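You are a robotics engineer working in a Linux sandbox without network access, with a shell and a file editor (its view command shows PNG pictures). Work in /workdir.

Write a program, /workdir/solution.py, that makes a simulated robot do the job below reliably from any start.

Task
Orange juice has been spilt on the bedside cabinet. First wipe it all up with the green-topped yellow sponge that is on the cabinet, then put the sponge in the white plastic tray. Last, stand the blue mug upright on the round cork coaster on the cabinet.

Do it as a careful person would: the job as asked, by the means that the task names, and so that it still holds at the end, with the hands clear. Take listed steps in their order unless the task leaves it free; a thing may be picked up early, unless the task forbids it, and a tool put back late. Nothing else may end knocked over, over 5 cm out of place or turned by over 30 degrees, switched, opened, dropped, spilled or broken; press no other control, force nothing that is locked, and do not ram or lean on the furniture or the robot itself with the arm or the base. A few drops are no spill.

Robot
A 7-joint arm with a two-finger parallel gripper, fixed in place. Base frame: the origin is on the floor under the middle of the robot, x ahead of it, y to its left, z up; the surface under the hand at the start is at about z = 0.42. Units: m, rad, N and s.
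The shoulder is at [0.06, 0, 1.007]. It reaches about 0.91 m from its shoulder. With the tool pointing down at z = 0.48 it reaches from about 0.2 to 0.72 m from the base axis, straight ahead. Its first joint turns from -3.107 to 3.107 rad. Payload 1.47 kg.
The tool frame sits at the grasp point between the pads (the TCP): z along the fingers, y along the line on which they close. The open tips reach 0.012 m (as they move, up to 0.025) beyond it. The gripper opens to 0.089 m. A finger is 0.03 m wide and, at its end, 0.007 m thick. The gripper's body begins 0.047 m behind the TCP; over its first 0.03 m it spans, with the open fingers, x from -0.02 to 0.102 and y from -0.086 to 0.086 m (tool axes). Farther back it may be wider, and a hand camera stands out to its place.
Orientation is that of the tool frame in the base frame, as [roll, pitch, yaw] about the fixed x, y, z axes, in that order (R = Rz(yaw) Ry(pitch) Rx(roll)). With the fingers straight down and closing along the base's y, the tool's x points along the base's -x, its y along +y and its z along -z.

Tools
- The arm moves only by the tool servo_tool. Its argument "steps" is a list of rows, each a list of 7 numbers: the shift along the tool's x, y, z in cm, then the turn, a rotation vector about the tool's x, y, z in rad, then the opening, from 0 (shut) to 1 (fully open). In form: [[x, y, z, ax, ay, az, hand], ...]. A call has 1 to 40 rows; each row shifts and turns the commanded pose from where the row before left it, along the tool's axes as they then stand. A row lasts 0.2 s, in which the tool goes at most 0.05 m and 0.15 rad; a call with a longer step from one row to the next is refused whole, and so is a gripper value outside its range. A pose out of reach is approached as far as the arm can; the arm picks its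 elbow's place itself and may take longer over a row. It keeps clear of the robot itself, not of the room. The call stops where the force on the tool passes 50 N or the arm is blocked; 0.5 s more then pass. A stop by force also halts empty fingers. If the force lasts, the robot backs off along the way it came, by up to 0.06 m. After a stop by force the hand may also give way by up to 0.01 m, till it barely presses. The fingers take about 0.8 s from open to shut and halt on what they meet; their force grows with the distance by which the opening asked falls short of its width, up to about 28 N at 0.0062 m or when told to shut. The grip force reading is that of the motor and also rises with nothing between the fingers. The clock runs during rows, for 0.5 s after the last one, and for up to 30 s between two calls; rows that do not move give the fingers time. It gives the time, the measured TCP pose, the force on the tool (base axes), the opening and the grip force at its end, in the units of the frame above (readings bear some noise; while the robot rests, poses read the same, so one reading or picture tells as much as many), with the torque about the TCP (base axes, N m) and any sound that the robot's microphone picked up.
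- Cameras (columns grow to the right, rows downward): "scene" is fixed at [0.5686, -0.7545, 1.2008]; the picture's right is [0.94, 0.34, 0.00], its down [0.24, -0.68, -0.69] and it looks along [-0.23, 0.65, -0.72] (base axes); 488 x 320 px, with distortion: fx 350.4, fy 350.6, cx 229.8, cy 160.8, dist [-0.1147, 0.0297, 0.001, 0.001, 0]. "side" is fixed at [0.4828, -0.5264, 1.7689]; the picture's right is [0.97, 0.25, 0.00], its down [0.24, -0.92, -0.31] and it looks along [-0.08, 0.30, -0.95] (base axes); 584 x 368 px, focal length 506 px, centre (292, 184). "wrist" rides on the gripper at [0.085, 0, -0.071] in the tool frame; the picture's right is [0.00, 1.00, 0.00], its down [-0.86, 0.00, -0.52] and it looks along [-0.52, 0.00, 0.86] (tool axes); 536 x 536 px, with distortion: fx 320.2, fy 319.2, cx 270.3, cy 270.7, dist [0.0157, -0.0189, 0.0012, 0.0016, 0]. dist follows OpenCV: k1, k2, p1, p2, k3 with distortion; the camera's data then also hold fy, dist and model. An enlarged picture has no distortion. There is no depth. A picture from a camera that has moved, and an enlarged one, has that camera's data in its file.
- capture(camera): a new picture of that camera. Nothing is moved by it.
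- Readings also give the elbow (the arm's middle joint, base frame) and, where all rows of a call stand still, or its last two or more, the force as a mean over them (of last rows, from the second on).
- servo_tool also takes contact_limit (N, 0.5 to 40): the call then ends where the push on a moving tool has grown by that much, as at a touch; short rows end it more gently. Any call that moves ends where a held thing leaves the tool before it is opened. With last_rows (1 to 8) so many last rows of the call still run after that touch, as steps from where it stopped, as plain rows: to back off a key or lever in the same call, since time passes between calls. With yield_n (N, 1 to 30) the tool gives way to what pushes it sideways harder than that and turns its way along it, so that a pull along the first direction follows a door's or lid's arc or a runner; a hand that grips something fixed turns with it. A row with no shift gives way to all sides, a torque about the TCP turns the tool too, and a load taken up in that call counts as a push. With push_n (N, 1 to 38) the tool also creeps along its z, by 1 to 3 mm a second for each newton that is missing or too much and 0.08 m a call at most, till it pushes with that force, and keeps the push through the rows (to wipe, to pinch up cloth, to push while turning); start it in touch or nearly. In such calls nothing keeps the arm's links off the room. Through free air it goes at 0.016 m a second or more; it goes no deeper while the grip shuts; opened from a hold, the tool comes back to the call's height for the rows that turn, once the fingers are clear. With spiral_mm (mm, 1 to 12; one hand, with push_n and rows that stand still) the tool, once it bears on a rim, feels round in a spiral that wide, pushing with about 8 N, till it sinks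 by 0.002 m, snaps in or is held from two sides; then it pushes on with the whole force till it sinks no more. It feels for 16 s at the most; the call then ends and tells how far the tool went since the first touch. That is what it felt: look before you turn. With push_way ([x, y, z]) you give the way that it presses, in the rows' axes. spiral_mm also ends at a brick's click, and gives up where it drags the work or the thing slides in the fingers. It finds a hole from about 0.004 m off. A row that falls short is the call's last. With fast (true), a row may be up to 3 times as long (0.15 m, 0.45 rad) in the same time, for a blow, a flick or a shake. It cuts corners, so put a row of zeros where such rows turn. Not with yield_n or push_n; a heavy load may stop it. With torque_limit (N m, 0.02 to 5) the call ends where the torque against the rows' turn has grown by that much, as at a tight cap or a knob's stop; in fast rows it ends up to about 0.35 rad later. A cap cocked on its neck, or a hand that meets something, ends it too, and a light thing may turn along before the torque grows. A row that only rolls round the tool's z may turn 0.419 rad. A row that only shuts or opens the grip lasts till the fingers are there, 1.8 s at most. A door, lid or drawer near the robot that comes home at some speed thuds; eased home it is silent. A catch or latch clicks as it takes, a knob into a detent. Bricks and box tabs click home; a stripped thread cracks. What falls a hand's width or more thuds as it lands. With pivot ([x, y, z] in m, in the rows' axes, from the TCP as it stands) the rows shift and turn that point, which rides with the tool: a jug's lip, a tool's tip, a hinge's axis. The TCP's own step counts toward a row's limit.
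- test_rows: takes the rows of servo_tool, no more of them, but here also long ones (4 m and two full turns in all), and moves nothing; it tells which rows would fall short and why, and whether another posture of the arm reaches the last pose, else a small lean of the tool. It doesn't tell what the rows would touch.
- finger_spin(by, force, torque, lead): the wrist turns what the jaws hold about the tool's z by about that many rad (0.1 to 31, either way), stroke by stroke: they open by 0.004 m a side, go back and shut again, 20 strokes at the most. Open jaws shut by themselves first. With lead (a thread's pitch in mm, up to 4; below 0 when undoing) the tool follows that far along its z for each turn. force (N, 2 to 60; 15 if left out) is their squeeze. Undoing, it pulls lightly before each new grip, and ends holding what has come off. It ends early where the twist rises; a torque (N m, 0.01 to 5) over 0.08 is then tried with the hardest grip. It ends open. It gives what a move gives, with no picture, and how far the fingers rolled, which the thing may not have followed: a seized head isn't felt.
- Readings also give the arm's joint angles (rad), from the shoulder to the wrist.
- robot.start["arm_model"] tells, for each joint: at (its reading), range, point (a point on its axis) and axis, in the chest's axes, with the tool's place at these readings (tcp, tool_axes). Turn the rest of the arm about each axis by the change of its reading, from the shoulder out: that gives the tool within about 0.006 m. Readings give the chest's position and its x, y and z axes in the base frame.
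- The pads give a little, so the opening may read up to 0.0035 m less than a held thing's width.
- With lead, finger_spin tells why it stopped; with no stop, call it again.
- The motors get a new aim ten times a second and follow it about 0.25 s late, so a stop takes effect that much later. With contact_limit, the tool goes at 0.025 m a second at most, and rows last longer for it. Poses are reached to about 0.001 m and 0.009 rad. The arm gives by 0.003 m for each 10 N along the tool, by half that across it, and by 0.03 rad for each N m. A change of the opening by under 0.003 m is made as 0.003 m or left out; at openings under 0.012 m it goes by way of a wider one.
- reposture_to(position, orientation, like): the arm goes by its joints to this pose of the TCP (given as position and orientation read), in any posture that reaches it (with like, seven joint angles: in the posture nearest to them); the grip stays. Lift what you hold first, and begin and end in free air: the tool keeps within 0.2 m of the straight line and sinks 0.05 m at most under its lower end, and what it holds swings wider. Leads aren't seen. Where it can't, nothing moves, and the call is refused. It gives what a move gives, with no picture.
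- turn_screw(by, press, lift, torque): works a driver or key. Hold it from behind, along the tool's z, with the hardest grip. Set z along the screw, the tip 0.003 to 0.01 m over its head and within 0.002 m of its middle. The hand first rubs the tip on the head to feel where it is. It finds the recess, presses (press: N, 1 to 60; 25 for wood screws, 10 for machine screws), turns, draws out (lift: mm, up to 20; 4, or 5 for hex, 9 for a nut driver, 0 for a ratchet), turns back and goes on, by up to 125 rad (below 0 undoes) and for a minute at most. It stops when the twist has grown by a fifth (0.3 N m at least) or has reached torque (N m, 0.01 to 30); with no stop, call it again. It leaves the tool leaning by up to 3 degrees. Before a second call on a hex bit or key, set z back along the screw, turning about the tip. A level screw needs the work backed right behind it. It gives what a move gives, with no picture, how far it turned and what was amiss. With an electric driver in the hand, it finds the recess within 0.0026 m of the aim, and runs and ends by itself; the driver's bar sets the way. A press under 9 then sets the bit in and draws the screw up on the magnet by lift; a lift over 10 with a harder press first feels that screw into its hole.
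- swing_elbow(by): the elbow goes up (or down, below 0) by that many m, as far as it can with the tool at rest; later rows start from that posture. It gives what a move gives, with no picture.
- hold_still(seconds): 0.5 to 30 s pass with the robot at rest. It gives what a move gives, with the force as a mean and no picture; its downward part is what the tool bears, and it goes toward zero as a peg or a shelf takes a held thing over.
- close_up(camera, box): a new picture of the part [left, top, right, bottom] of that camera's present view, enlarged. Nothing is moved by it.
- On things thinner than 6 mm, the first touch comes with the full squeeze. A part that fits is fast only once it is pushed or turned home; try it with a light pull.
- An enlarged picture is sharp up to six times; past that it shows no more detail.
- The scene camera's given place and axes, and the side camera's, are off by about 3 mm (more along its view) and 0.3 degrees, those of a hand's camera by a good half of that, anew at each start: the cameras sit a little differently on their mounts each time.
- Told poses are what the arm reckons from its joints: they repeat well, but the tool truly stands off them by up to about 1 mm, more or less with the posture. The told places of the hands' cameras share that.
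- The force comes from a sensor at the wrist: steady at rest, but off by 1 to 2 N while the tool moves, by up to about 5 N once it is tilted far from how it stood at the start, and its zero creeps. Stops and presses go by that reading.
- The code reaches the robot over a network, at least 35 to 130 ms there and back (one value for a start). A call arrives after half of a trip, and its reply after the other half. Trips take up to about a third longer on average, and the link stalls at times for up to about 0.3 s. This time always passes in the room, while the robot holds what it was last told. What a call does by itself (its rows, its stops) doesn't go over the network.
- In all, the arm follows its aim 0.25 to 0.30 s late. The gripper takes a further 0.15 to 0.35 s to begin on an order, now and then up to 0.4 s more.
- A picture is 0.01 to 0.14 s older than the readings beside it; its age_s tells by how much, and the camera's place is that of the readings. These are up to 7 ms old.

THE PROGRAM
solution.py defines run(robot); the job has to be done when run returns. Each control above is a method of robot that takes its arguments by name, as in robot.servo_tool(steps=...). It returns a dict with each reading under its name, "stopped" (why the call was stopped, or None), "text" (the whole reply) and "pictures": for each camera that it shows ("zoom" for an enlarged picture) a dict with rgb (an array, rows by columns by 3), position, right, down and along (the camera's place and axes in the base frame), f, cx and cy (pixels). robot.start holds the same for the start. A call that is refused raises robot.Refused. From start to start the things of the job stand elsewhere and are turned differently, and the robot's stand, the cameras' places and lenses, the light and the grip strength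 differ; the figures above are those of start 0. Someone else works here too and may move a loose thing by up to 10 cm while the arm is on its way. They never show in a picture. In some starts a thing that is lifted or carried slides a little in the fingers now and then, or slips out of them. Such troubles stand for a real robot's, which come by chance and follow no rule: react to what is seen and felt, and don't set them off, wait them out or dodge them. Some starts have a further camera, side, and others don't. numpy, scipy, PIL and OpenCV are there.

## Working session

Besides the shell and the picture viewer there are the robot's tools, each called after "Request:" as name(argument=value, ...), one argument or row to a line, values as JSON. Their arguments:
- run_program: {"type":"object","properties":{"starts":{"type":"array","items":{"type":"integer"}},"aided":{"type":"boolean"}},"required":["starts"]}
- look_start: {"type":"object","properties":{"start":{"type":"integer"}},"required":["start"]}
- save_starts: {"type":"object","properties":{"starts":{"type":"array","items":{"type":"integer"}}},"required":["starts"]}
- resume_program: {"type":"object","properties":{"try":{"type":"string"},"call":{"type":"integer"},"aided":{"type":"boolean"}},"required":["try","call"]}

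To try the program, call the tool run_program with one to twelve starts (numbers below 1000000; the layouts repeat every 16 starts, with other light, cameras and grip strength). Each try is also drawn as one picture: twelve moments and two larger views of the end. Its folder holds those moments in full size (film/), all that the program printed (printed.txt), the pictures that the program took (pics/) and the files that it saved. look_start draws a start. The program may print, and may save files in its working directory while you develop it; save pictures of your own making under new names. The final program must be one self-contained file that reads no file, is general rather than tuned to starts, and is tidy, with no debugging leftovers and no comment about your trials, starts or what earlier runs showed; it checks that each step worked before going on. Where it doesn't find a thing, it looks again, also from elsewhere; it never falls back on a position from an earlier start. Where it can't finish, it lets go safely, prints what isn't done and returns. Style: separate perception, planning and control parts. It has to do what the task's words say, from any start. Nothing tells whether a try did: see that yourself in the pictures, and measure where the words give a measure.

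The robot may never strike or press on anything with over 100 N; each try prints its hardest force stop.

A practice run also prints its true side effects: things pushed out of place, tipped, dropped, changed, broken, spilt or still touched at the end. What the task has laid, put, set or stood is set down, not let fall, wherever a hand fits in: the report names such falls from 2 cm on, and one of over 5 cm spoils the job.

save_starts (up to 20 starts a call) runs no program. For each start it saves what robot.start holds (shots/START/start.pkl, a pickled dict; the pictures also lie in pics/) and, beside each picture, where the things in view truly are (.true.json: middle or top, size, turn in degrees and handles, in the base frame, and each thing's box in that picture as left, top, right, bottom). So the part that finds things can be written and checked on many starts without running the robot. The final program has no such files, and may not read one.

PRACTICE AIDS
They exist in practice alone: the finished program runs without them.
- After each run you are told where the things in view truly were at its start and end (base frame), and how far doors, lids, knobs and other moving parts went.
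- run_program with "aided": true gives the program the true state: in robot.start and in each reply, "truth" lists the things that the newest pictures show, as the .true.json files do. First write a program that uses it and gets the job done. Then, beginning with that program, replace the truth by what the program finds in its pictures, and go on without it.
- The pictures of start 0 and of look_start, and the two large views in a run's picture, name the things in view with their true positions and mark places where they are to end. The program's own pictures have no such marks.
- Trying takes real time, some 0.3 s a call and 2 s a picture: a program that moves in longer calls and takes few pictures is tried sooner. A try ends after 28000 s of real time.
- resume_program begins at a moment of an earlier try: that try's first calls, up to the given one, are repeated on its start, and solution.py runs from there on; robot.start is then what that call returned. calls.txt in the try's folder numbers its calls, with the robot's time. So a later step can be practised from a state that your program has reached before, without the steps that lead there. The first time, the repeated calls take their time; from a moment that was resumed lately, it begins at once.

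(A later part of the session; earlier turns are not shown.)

Request:
run_program(
  starts=[30000,31297,32594,33891,35188,36485,37782,39079],
)

```text
start 30000: the program ran to its end; ended at 206 s after 102 calls; force stops 0; side effects: none; picture: runs/035_start30000/film.png
truly, at the start (base frame, m): sponge middle [0.53, 0.1, 0.436]; white plastic tray middle [0.5, -0.09, 0.45], turned -90.0 degrees; mug middle [0.398, -0.405, 0.467], turned 13.0 degrees; coaster top [0.635, 0.146, 0.426], turned 96.0 degrees; bed light switch middle [0.687, -0.051, 0.553], turned to 7.0 degrees (shut -7.0, open 7.0); sofa light switch middle [0.687, -0.026, 0.553], turned to 7.0 degrees (shut -7.0, open 7.0); reading light switch middle [0.687, -0.077, 0.553], turned to -7.0 degrees (shut -7.0, open 7.0); room light switch middle [0.687, 0.0, 0.553], turned to 7.0 degrees (shut -7.0, open 7.0); fan switch middle [0.687, -0.102, 0.553], turned to -7.0 degrees (shut -7.0, open 7.0); checked cloth middle [0.506, -0.096, 0.429], its own corners [[0.418, 0.008, 0.427], [0.409, -0.011, 0.429], [0.461, 0.008, 0.426], [0.453, 0.014, 0.432]], 26% lying open; telephone line plug middle [0.686, -0.134, 0.523], turned -90.0 degrees; coiled handset cord middle [0.464, -0.297, 0.43]; telephone line cord middle [0.655, -0.217, 0.435]; telephone handset middle [0.588, -0.313, 0.466], turned -88.0 degrees; coaster middle [0.635, 0.146, 0.423], turned 96.0 degrees
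truly, at the end (base frame, m): sponge middle [0.493, -0.085, 0.444]; white plastic tray middle [0.5, -0.09, 0.45], turned -90.0 degrees; mug middle [0.618, 0.158, 0.473], turned 130.0 degrees; coaster top [0.635, 0.146, 0.426], turned 96.0 degrees; room light switch middle [0.687, 0.0, 0.553], turned to 7.0 degrees (shut -7.0, open 7.0); sofa light switch middle [0.687, -0.026, 0.553], turned to 7.0 degrees (shut -7.0, open 7.0); bed light switch middle [0.687, -0.051, 0.553], turned to 7.0 degrees (shut -7.0, open 7.0); coaster middle [0.635, 0.146, 0.423], turned 96.0 degrees; reading light switch middle [0.687, -0.077, 0.553], turned to -7.0 degrees (shut -7.0, open 7.0); fan switch middle [0.687, -0.102, 0.553], turned to -7.0 degrees (shut -7.0, open 7.0); telephone line plug middle [0.686, -0.134, 0.523], turned -90.0 degrees; checked cloth middle [0.506, -0.096, 0.429], its own corners [[0.418, 0.008, 0.427], [0.408, -0.011, 0.428], [0.461, 0.008, 0.426], [0.453, 0.014, 0.432]], 26% lying open
truly, parts that move: bed light switch turns from -7 (shut) to 7 (open) degrees: 7 at the start, 7 to 7 on the way, 7 at the end; sofa light switch turns from -7 (shut) to 7 (open) degrees: 7 at the start, 7 to 7 on the way, 7 at the end; reading light switch turns from -7 (shut) to 7 (open) degrees: -7 at the start, -7 to -7 on the way, -7 at the end; room light switch turns from -7 (shut) to 7 (open) degrees: 7 at the start, 7 to 7 on the way, 7 at the end; fan switch turns from -7 (shut) to 7 (open) degrees: -7 at the start, -7 to -7 on the way, -7 at the end; seven key slides from 0 (shut) to 2 (open) mm: -0 at the start, -0 to -0 on the way, -0 at the end; star key slides from 0 (shut) to 2 (open) mm: -0 at the start, -0 to -0 on the way, -0 at the end; four key slides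 from 0 (shut) to 2 (open) mm: -0 at the start, -0 to -0 on the way, -0 at the end
Done: the juice is wiped up, the sponge is in the tray and the mug stands on the coaster.

start 31297: the program ran to its end; ended at 223 s after 111 calls; force stops 0; side effects: none; picture: runs/035_start31297/film.png
truly, at the start (base frame, m): sponge middle [0.53, 0.1, 0.436]; white plastic tray middle [0.5, -0.09, 0.45], turned -90.0 degrees; mug middle [0.37, -0.398, 0.467], turned -90.0 degrees; coaster top [0.645, 0.239, 0.426], turned 8.0 degrees; coiled handset cord middle [0.464, -0.297, 0.43]; star key middle [0.523, -0.363, 0.45], slid to -0.0 (shut 0.0, open 0.002); seven key middle [0.539, -0.362, 0.451], slid to -0.0 (shut 0.0, open 0.002); zero key middle [0.524, -0.381, 0.45], slid to -0.0 (shut 0.0, open 0.002); telephone handset middle [0.588, -0.313, 0.466], turned -88.0 degrees; eight key middle [0.539, -0.38, 0.451], slid to -0.0 (shut 0.0, open 0.002); four key middle [0.554, -0.362, 0.453], slid to -0.0 (shut 0.0, open 0.002); hash key middle [0.524, -0.398, 0.45], slid to -0.0 (shut 0.0, open 0.002); checked cloth middle [0.506, -0.096, 0.429], its own corners [[0.418, 0.008, 0.427], [0.409, -0.011, 0.429], [0.461, 0.008, 0.426], [0.453, 0.014, 0.432]], 26% lying open; five key middle [0.555, -0.38, 0.453], slid to -0.0 (shut 0.0, open 0.002); nine key middle [0.54, -0.398, 0.451], slid to -0.0 (shut 0.0, open 0.002); one key middle [0.57, -0.361, 0.455], slid to -0.0 (shut 0.0, open 0.002)
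truly, at the end (base frame, m): sponge middle [0.496, -0.085, 0.444]; white plastic tray middle [0.5, -0.09, 0.45], turned -90.0 degrees; mug middle [0.618, 0.24, 0.473], turned 170.0 degrees; coaster top [0.645, 0.239, 0.426], turned 8.0 degrees; room light switch middle [0.687, 0.0, 0.553], turned to 7.0 degrees (shut -7.0, open 7.0); sofa light switch middle [0.687, -0.025, 0.553], turned to 7.0 degrees (shut -7.0, open 7.0); bed light switch middle [0.687, -0.051, 0.553], turned to 7.0 degrees (shut -7.0, open 7.0); reading light switch middle [0.687, -0.076, 0.553], turned to -7.0 degrees (shut -7.0, open 7.0); fan switch middle [0.687, -0.102, 0.553], turned to -7.0 degrees (shut -7.0, open 7.0); coaster middle [0.645, 0.239, 0.423], turned 8.0 degrees; checked cloth middle [0.506, -0.096, 0.429], its own corners [[0.417, 0.009, 0.427], [0.408, -0.011, 0.428], [0.461, 0.009, 0.426], [0.452, 0.014, 0.433]], 26% lying open
truly, parts that move: star key slides from 0 (shut) to 2 (open) mm: -0 at the start, -0 to -0 on the way, -0 at the end; seven key slides from 0 (shut) to 2 (open) mm: -0 at the start, -0 to -0 on the way, -0 at the end; zero key slides from 0 (shut) to 2 (open) mm: -0 at the start, -0 to -0 on the way, -0 at the end; eight key slides from 0 (shut) to 2 (open) mm: -0 at the start, -0 to -0 on the way, -0 at the end; four key slides from 0 (shut) to 2 (open) mm: -0 at the start, -0 to -0 on the way, -0 at the end; hash key slides from 0 (shut) to 2 (open) mm: -0 at the start, -0 to -0 on the way, -0 at the end; five key slides from 0 (shut) to 2 (open) mm: -0 at the start, -0 to -0 on the way, -0 at the end; nine key slides from 0 (shut) to 2 (open) mm: -0 at the start, -0 to -0 on the way, -0 at the end
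Done: the juice is wiped up, the sponge is in the tray and the mug stands on the coaster.

start 32594: the program ran to its end; ended at 222 s after 109 calls; force stops 0; side effects: none; picture: runs/035_start32594/film.png
truly, at the start (base frame, m): sponge middle [0.48, 0.1, 0.436]; white plastic tray middle [0.45, -0.09, 0.45], turned -90.0 degrees; mug middle [0.32, -0.398, 0.467], turned -90.0 degrees; coaster top [0.579, 0.163, 0.426], turned 94.0 degrees; bed light switch middle [0.637, -0.051, 0.553], turned to 7.0 degrees (shut -7.0, open 7.0); reading light switch middle [0.637, -0.077, 0.553], turned to -7.0 degrees (shut -7.0, open 7.0); sofa light switch middle [0.637, -0.026, 0.553], turned to 7.0 degrees (shut -7.0, open 7.0); fan switch middle [0.637, -0.102, 0.553], turned to -7.0 degrees (shut -7.0, open 7.0); room light switch middle [0.637, 0.0, 0.553], turned to 7.0 degrees (shut -7.0, open 7.0); telephone line plug middle [0.636, -0.134, 0.523], turned -90.0 degrees; checked cloth middle [0.456, -0.096, 0.429], its own corners [[0.368, 0.008, 0.427], [0.359, -0.011, 0.429], [0.411, 0.008, 0.426], [0.403, 0.014, 0.432]], 26% lying open; telephone line cord middle [0.605, -0.217, 0.435]; telephone handset middle [0.538, -0.313, 0.466], turned -88.0 degrees; coiled handset cord middle [0.414, -0.297, 0.43]; coaster middle [0.579, 0.163, 0.423], turned 94.0 degrees
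truly, at the end (base frame, m): sponge middle [0.452, -0.086, 0.444]; white plastic tray middle [0.45, -0.09, 0.45], turned -90.0 degrees; mug middle [0.567, 0.178, 0.473], turned 120.0 degrees; coaster top [0.579, 0.163, 0.426], turned 94.0 degrees; room light switch middle [0.637, 0.0, 0.553], turned to 7.0 degrees (shut -7.0, open 7.0); sofa light switch middle [0.637, -0.026, 0.553], turned to 7.0 degrees (shut -7.0, open 7.0); bed light switch middle [0.637, -0.051, 0.553], turned to 7.0 degrees (shut -7.0, open 7.0); coaster middle [0.579, 0.163, 0.423], turned 94.0 degrees; reading light switch middle [0.637, -0.077, 0.553], turned to -7.0 degrees (shut -7.0, open 7.0); fan switch middle [0.637, -0.102, 0.553], turned to -7.0 degrees (shut -7.0, open 7.0); telephone line plug middle [0.636, -0.134, 0.523], turned -90.0 degrees; checked cloth middle [0.456, -0.096, 0.429], its own corners [[0.368, 0.008, 0.427], [0.359, -0.011, 0.428], [0.411, 0.008, 0.426], [0.403, 0.014, 0.432]], 26% lying open
truly, parts that move: bed light switch turns from -7 (shut) to 7 (open) degrees: 7 at the start, 7 to 7 on the way, 7 at the end; reading light switch turns from -7 (shut) to 7 (open) degrees: -7 at the start, -7 to -7 on the way, -7 at the end; sofa light switch turns from -7 (shut) to 7 (open) degrees: 7 at the start, 7 to 7 on the way, 7 at the end; fan switch turns from -7 (shut) to 7 (open) degrees: -7 at the start, -7 to -7 on the way, -7 at the end; room light switch turns from -7 (shut) to 7 (open) degrees: 7 at the start, 7 to 7 on the way, 7 at the end; upper bedside drawer slides from 0 (shut) to 260 (open) mm: 0 at the start, 0 to 0 on the way, 0 at the end; lower bedside drawer slides from 0 (shut) to 260 (open) mm: 0 at the start, 0 to 0 on the way, 0 at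 the end; zero key slides from 0 (shut) to 2 (open) mm: -0 at the start, -0 to -0 on the way, -0 at the end
Done: the juice is wiped up, the sponge is in the tray and the mug stands on the coaster.

start 33891: the program ran to its end; ended at 228 s after 114 calls; force stops 0; side effects: none; picture: runs/035_start33891/film.png
truly, at the start (base frame, m): sponge middle [0.41, 0.552, 0.436]; white plastic tray middle [0.523, 0.396, 0.45], turned -45.0 degrees; mug middle [0.674, 0.097, 0.467], turned -55.0 degrees; coaster top [0.34, 0.674, 0.426], turned 102.0 degrees
truly, at the end (base frame, m): sponge middle [0.516, 0.396, 0.444]; white plastic tray middle [0.523, 0.396, 0.45], turned -45.0 degrees; mug middle [0.341, 0.695, 0.473], turned 85.0 degrees; coaster top [0.34, 0.674, 0.426], turned 102.0 degrees; coaster middle [0.34, 0.674, 0.423], turned 102.0 degrees; room light switch middle [0.592, 0.592, 0.553], turned to 7.0 degrees (shut -7.0, open 7.0); sofa light switch middle [0.61, 0.574, 0.553], turned to 7.0 degrees (shut -7.0, open 7.0); bed light switch middle [0.628, 0.556, 0.553], turned to 7.0 degrees (shut -7.0, open 7.0); reading light switch middle [0.646, 0.538, 0.553], turned to -7.0 degrees (shut -7.0, open 7.0); fan switch middle [0.664, 0.52, 0.553], turned to -7.0 degrees (shut -7.0, open 7.0); checked cloth middle [0.532, 0.396, 0.429], its own corners [[0.395, 0.407, 0.427], [0.402, 0.387, 0.428], [0.426, 0.438, 0.426], [0.416, 0.436, 0.432]], 26% lying open
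truly, parts that move: room light switch turns from -7 (shut) to 7 (open) degrees: 7 at the start, 7 to 7 on the way, 7 at the end; sofa light switch turns from -7 (shut) to 7 (open) degrees: 7 at the start, 7 to 7 on the way, 7 at the end; bed light switch turns from -7 (shut) to 7 (open) degrees: 7 at the start, 7 to 7 on the way, 7 at the end; reading light switch turns from -7 (shut) to 7 (open) degrees: -7 at the start, -7 to -7 on the way, -7 at the end; fan switch turns from -7 (shut) to 7 (open) degrees: -7 at the start, -7 to -7 on the way, -7 at the end; seven key slides from 0 (shut) to 2 (open) mm: -0 at the start, -0 to -0 on the way, -0 at the end; four key slides from 0 (shut) to 2 (open) mm: -0 at the start, -0 to -0 on the way, -0 at the end; one key slides from 0 (shut) to 2 (open) mm: -0 at the start, -0 to -0 on the way, -0 at the end
Done: the juice is wiped up, the sponge is in the tray and the mug stands on the coaster.

start 35188: the program ran to its end; ended at 218 s after 109 calls; force stops 0; side effects: none; picture: runs/035_start35188/film.png
truly, at the start (base frame, m): sponge middle [0.398, 0.1, 0.436]; white plastic tray middle [0.4, -0.09, 0.45], turned -90.0 degrees; mug middle [0.27, -0.398, 0.467], turned -90.0 degrees; coaster top [0.545, 0.232, 0.426], turned 129.0 degrees; coaster middle [0.545, 0.232, 0.423], turned 129.0 degrees; room light switch middle [0.587, 0.0, 0.553], turned to 7.0 degrees (shut -7.0, open 7.0); sofa light switch middle [0.587, -0.026, 0.553], turned to 7.0 degrees (shut -7.0, open 7.0); bed light switch middle [0.587, -0.051, 0.553], turned to 7.0 degrees (shut -7.0, open 7.0)
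truly, at the end (base frame, m): sponge middle [0.399, -0.087, 0.444]; white plastic tray middle [0.4, -0.09, 0.45], turned -90.0 degrees; mug middle [0.525, 0.243, 0.473], turned 137.0 degrees; coaster top [0.545, 0.232, 0.426], turned 129.0 degrees; coaster middle [0.545, 0.232, 0.423], turned 129.0 degrees; room light switch middle [0.587, 0.0, 0.553], turned to 7.0 degrees (shut -7.0, open 7.0); sofa light switch middle [0.587, -0.026, 0.553], turned to 7.0 degrees (shut -7.0, open 7.0); bed light switch middle [0.587, -0.051, 0.553], turned to 7.0 degrees (shut -7.0, open 7.0); reading light switch middle [0.587, -0.077, 0.553], turned to -7.0 degrees (shut -7.0, open 7.0); fan switch middle [0.587, -0.102, 0.553], turned to -7.0 degrees (shut -7.0, open 7.0); telephone line plug middle [0.586, -0.134, 0.523], turned -90.0 degrees; checked cloth middle [0.406, -0.096, 0.429], its own corners [[0.318, 0.009, 0.427], [0.309, -0.011, 0.428], [0.361, 0.008, 0.426], [0.353, 0.014, 0.431]], 26% lying open
truly, parts that move: room light switch turns from -7 (shut) to 7 (open) degrees: 7 at the start, 7 to 7 on the way, 7 at the end; sofa light switch turns from -7 (shut) to 7 (open) degrees: 7 at the start, 7 to 7 on the way, 7 at the end; bed light switch turns from -7 (shut) to 7 (open) degrees: 7 at the start, 7 to 7 on the way, 7 at the end; reading light switch turns from -7 (shut) to 7 (open) degrees: -7 at the start, -7 to -7 on the way, -7 at the end; fan switch turns from -7 (shut) to 7 (open) degrees: -7 at the start, -7 to -7 on the way, -7 at the end; zero key slides from 0 (shut) to 2 (open) mm: -0 at the start, -0 to -0 on the way, -0 at the end; four key slides from 0 (shut) to 2 (open) mm: -0 at the start, -0 to -0 on the way, -0 at the end; one key slides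 from 0 (shut) to 2 (open) mm: -0 at the start, -0 to -0 on the way, -0 at the end
Done: the juice is wiped up, the sponge is in the tray and the mug stands on the coaster.

start 36485: the program ran to its end; ended at 287 s after 157 calls; force stops 0; side effects: none; picture: runs/035_start36485/film.png
truly, at the start (base frame, m): sponge middle [0.43, 0.1, 0.436]; white plastic tray middle [0.4, -0.09, 0.45], turned -90.0 degrees; mug middle [0.277, -0.383, 0.467], turned -9.0 degrees; coaster top [0.437, 0.221, 0.426], turned -86.0 degrees; room light switch middle [0.587, 0.0, 0.553], turned to 7.0 degrees (shut -7.0, open 7.0); sofa light switch middle [0.587, -0.026, 0.553], turned to 7.0 degrees (shut -7.0, open 7.0); bed light switch middle [0.587, -0.051, 0.553], turned to 7.0 degrees (shut -7.0, open 7.0); reading light switch middle [0.587, -0.077, 0.553], turned to -7.0 degrees (shut -7.0, open 7.0); fan switch middle [0.587, -0.102, 0.553], turned to -7.0 degrees (shut -7.0, open 7.0); coaster middle [0.437, 0.221, 0.423], turned -86.0 degrees; checked cloth middle [0.406, -0.096, 0.429], its own corners [[0.318, 0.008, 0.427], [0.309, -0.011, 0.429], [0.361, 0.008, 0.426], [0.353, 0.014, 0.432]], 26% lying open
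truly, at the end (base frame, m): sponge middle [0.403, -0.086, 0.444]; white plastic tray middle [0.4, -0.09, 0.45], turned -90.0 degrees; mug middle [0.482, 0.213, 0.473], turned -8.0 degrees; coaster top [0.462, 0.216, 0.426], turned -88.0 degrees; room light switch middle [0.587, 0.0, 0.553], turned to 7.0 degrees (shut -7.0, open 7.0); coaster middle [0.462, 0.216, 0.423], turned -88.0 degrees; sofa light switch middle [0.587, -0.026, 0.553], turned to 7.0 degrees (shut -7.0, open 7.0); bed light switch middle [0.587, -0.051, 0.553], turned to 7.0 degrees (shut -7.0, open 7.0); reading light switch middle [0.587, -0.077, 0.553], turned to -7.0 degrees (shut -7.0, open 7.0); fan switch middle [0.587, -0.102, 0.553], turned to -7.0 degrees (shut -7.0, open 7.0); checked cloth middle [0.406, -0.096, 0.429], its own corners [[0.318, 0.008, 0.427], [0.309, -0.011, 0.428], [0.361, 0.008, 0.426], [0.353, 0.014, 0.432]], 26% lying open
truly, parts that move: room light switch turns from -7 (shut) to 7 (open) degrees: 7 at the start, 7 to 7 on the way, 7 at the end; sofa light switch turns from -7 (shut) to 7 (open) degrees: 7 at the start, 7 to 7 on the way, 7 at the end; bed light switch turns from -7 (shut) to 7 (open) degrees: 7 at the start, 7 to 7 on the way, 7 at the end; reading light switch turns from -7 (shut) to 7 (open) degrees: -7 at the start, -7 to -7 on the way, -7 at the end; fan switch turns from -7 (shut) to 7 (open) degrees: -7 at the start, -7 to -7 on the way, -7 at the end; hash key slides from 0 (shut) to 2 (open) mm: -0 at the start, -0 to -0 on the way, -0 at the end; one key slides from 0 (shut) to 2 (open) mm: -0 at the start, -0 to -0 on the way, -0 at the end; four key slides from 0 (shut) to 2 (open) mm: -0 at the start, -0 to -0 on the way,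 -0 at the end
Setback: the arm stopped in row 6: the held thing left the tool; the commanded pose is now the measured one
Done: the juice is wiped up, the sponge is in the tray and the mug stands on the coaster.

start 37782: the program ran to its end; ended at 208 s after 106 calls; force stops 0; side effects: none; picture: runs/035_start37782/film.png
truly, at the start (base frame, m): sponge middle [0.493, 0.102, 0.436]; white plastic tray middle [0.45, -0.09, 0.45], turned -90.0 degrees; mug middle [0.32, -0.398, 0.467], turned -90.0 degrees; coaster top [0.538, 0.242, 0.426], turned 160.0 degrees; room light switch middle [0.637, 0.0, 0.553], turned to 7.0 degrees (shut -7.0, open 7.0); coaster middle [0.538, 0.242, 0.423], turned 160.0 degrees; sofa light switch middle [0.637, -0.025, 0.553], turned to 7.0 degrees (shut -7.0, open 7.0); checked cloth middle [0.456, -0.096, 0.429], its own corners [[0.368, 0.008, 0.427], [0.359, -0.011, 0.429], [0.411, 0.008, 0.426], [0.403, 0.014, 0.432]], 26% lying open; bed light switch middle [0.637, -0.051, 0.553], turned to 7.0 degrees (shut -7.0, open 7.0); reading light switch middle [0.637, -0.076, 0.553], turned to -7.0 degrees (shut -7.0, open 7.0); fan switch middle [0.637, -0.102, 0.553], turned to -7.0 degrees (shut -7.0, open 7.0)
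truly, at the end (base frame, m): sponge middle [0.448, -0.085, 0.444]; white plastic tray middle [0.45, -0.09, 0.45], turned -90.0 degrees; mug middle [0.521, 0.234, 0.473], turned -160.0 degrees; coaster top [0.538, 0.242, 0.426], turned 160.0 degrees; room light switch middle [0.637, 0.0, 0.553], turned to 7.0 degrees (shut -7.0, open 7.0); coaster middle [0.538, 0.242, 0.423], turned 160.0 degrees; sofa light switch middle [0.637, -0.025, 0.553], turned to 7.0 degrees (shut -7.0, open 7.0); bed light switch middle [0.637, -0.051, 0.553], turned to 7.0 degrees (shut -7.0, open 7.0); reading light switch middle [0.637, -0.076, 0.553], turned to -7.0 degrees (shut -7.0, open 7.0); fan switch middle [0.637, -0.102, 0.553], turned to -7.0 degrees (shut -7.0, open 7.0); checked cloth middle [0.456, -0.096, 0.429], its own corners [[0.368, 0.008, 0.427], [0.359, -0.011, 0.428], [0.411, 0.008, 0.426], [0.403, 0.014, 0.431]], 26% lying open
truly, parts that move: room light switch turns from -7 (shut) to 7 (open) degrees: 7 at the start, 7 to 7 on the way, 7 at the end; sofa light switch turns from -7 (shut) to 7 (open) degrees: 7 at the start, 7 to 7 on the way, 7 at the end; bed light switch turns from -7 (shut) to 7 (open) degrees: 7 at the start, 7 to 7 on the way, 7 at the end; reading light switch turns from -7 (shut) to 7 (open) degrees: -7 at the start, -7 to -7 on the way, -7 at the end; fan switch turns from -7 (shut) to 7 (open) degrees: -7 at the start, -7 to -7 on the way, -7 at the end; seven key slides from 0 (shut) to 2 (open) mm: -0 at the start, -0 to -0 on the way, -0 at the end; star key slides from 0 (shut) to 2 (open) mm: -0 at the start, -0 to -0 on the way, -0 at the end; four key slides from 0 (shut) to 2 (open) mm: -0 at the start, -0 to -0 on the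 way, -0 at the end
Done: the juice is wiped up, the sponge is in the tray and the mug stands on the coaster.

start 39079: the program ran to its end; ended at 198 s after 100 calls; force stops 0; side effects: none; picture: runs/035_start39079/film.png
truly, at the start (base frame, m): sponge middle [0.53, 0.1, 0.436]; white plastic tray middle [0.5, -0.09, 0.45], turned -90.0 degrees; mug middle [0.362, -0.408, 0.467], turned -164.0 degrees; coaster top [0.541, 0.218, 0.426], turned 86.0 degrees; coiled handset cord middle [0.464, -0.297, 0.43]; star key middle [0.523, -0.363, 0.45], slid to -0.0 (shut 0.0, open 0.002); zero key middle [0.524, -0.381, 0.45], slid to -0.0 (shut 0.0, open 0.002); hash key middle [0.524, -0.399, 0.45], slid to -0.0 (shut 0.0, open 0.002); seven key middle [0.539, -0.362, 0.451], slid to -0.0 (shut 0.0, open 0.002); eight key middle [0.539, -0.38, 0.451], slid to -0.0 (shut 0.0, open 0.002); redial key middle [0.528, -0.419, 0.45], slid to -0.0 (shut 0.0, open 0.002); nine key middle [0.54, -0.398, 0.451], slid to -0.0 (shut 0.0, open 0.002); four key middle [0.554, -0.362, 0.453], slid to -0.0 (shut 0.0, open 0.002); five key middle [0.555, -0.38, 0.453], slid to -0.0 (shut 0.0, open 0.002); six key middle [0.556, -0.397, 0.453], slid to -0.0 (shut 0.0, open 0.002); mute key middle [0.548, -0.418, 0.452], slid to -0.0 (shut 0.0, open 0.002)
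truly, at the end (base frame, m): sponge middle [0.5, -0.081, 0.444]; white plastic tray middle [0.5, -0.09, 0.45], turned -90.0 degrees; mug middle [0.526, 0.224, 0.473], turned 161.0 degrees; coaster top [0.541, 0.218, 0.426], turned 86.0 degrees; room light switch middle [0.687, 0.0, 0.553], turned to 7.0 degrees (shut -7.0, open 7.0); coaster middle [0.541, 0.218, 0.423], turned 86.0 degrees; sofa light switch middle [0.687, -0.026, 0.553], turned to 7.0 degrees (shut -7.0, open 7.0); bed light switch middle [0.687, -0.051, 0.553], turned to 7.0 degrees (shut -7.0, open 7.0); reading light switch middle [0.687, -0.077, 0.553], turned to -7.0 degrees (shut -7.0, open 7.0); fan switch middle [0.687, -0.102, 0.553], turned to -7.0 degrees (shut -7.0, open 7.0); checked cloth middle [0.506, -0.096, 0.429], its own corners [[0.418, 0.009, 0.427], [0.408, -0.011, 0.428], [0.461, 0.008, 0.426], [0.453, 0.014, 0.432]], 26% lying open
truly, parts that move: star key slides from 0 (shut) to 2 (open) mm: -0 at the start, -0 to -0 on the way, -0 at the end; zero key slides from 0 (shut) to 2 (open) mm: -0 at the start, -0 to -0 on the way, -0 at the end; hash key slides from 0 (shut) to 2 (open) mm: -0 at the start, -0 to -0 on the way, -0 at the end; seven key slides from 0 (shut) to 2 (open) mm: -0 at the start, -0 to -0 on the way, -0 at the end; eight key slides from 0 (shut) to 2 (open) mm: -0 at the start, -0 to -0 on the way, -0 at the end; redial key slides from 0 (shut) to 2 (open) mm: -0 at the start, -0 to -0 on the way, -0 at the end; nine key slides from 0 (shut) to 2 (open) mm: -0 at the start, -0 to -0 on the way, -0 at the end; four key slides from 0 (shut) to 2 (open) mm: -0 at the start, -0 to -0 on the way, -0 at the end
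Done: the juice is wiped up, the sponge is in the tray and the mug stands on the coaster.
```

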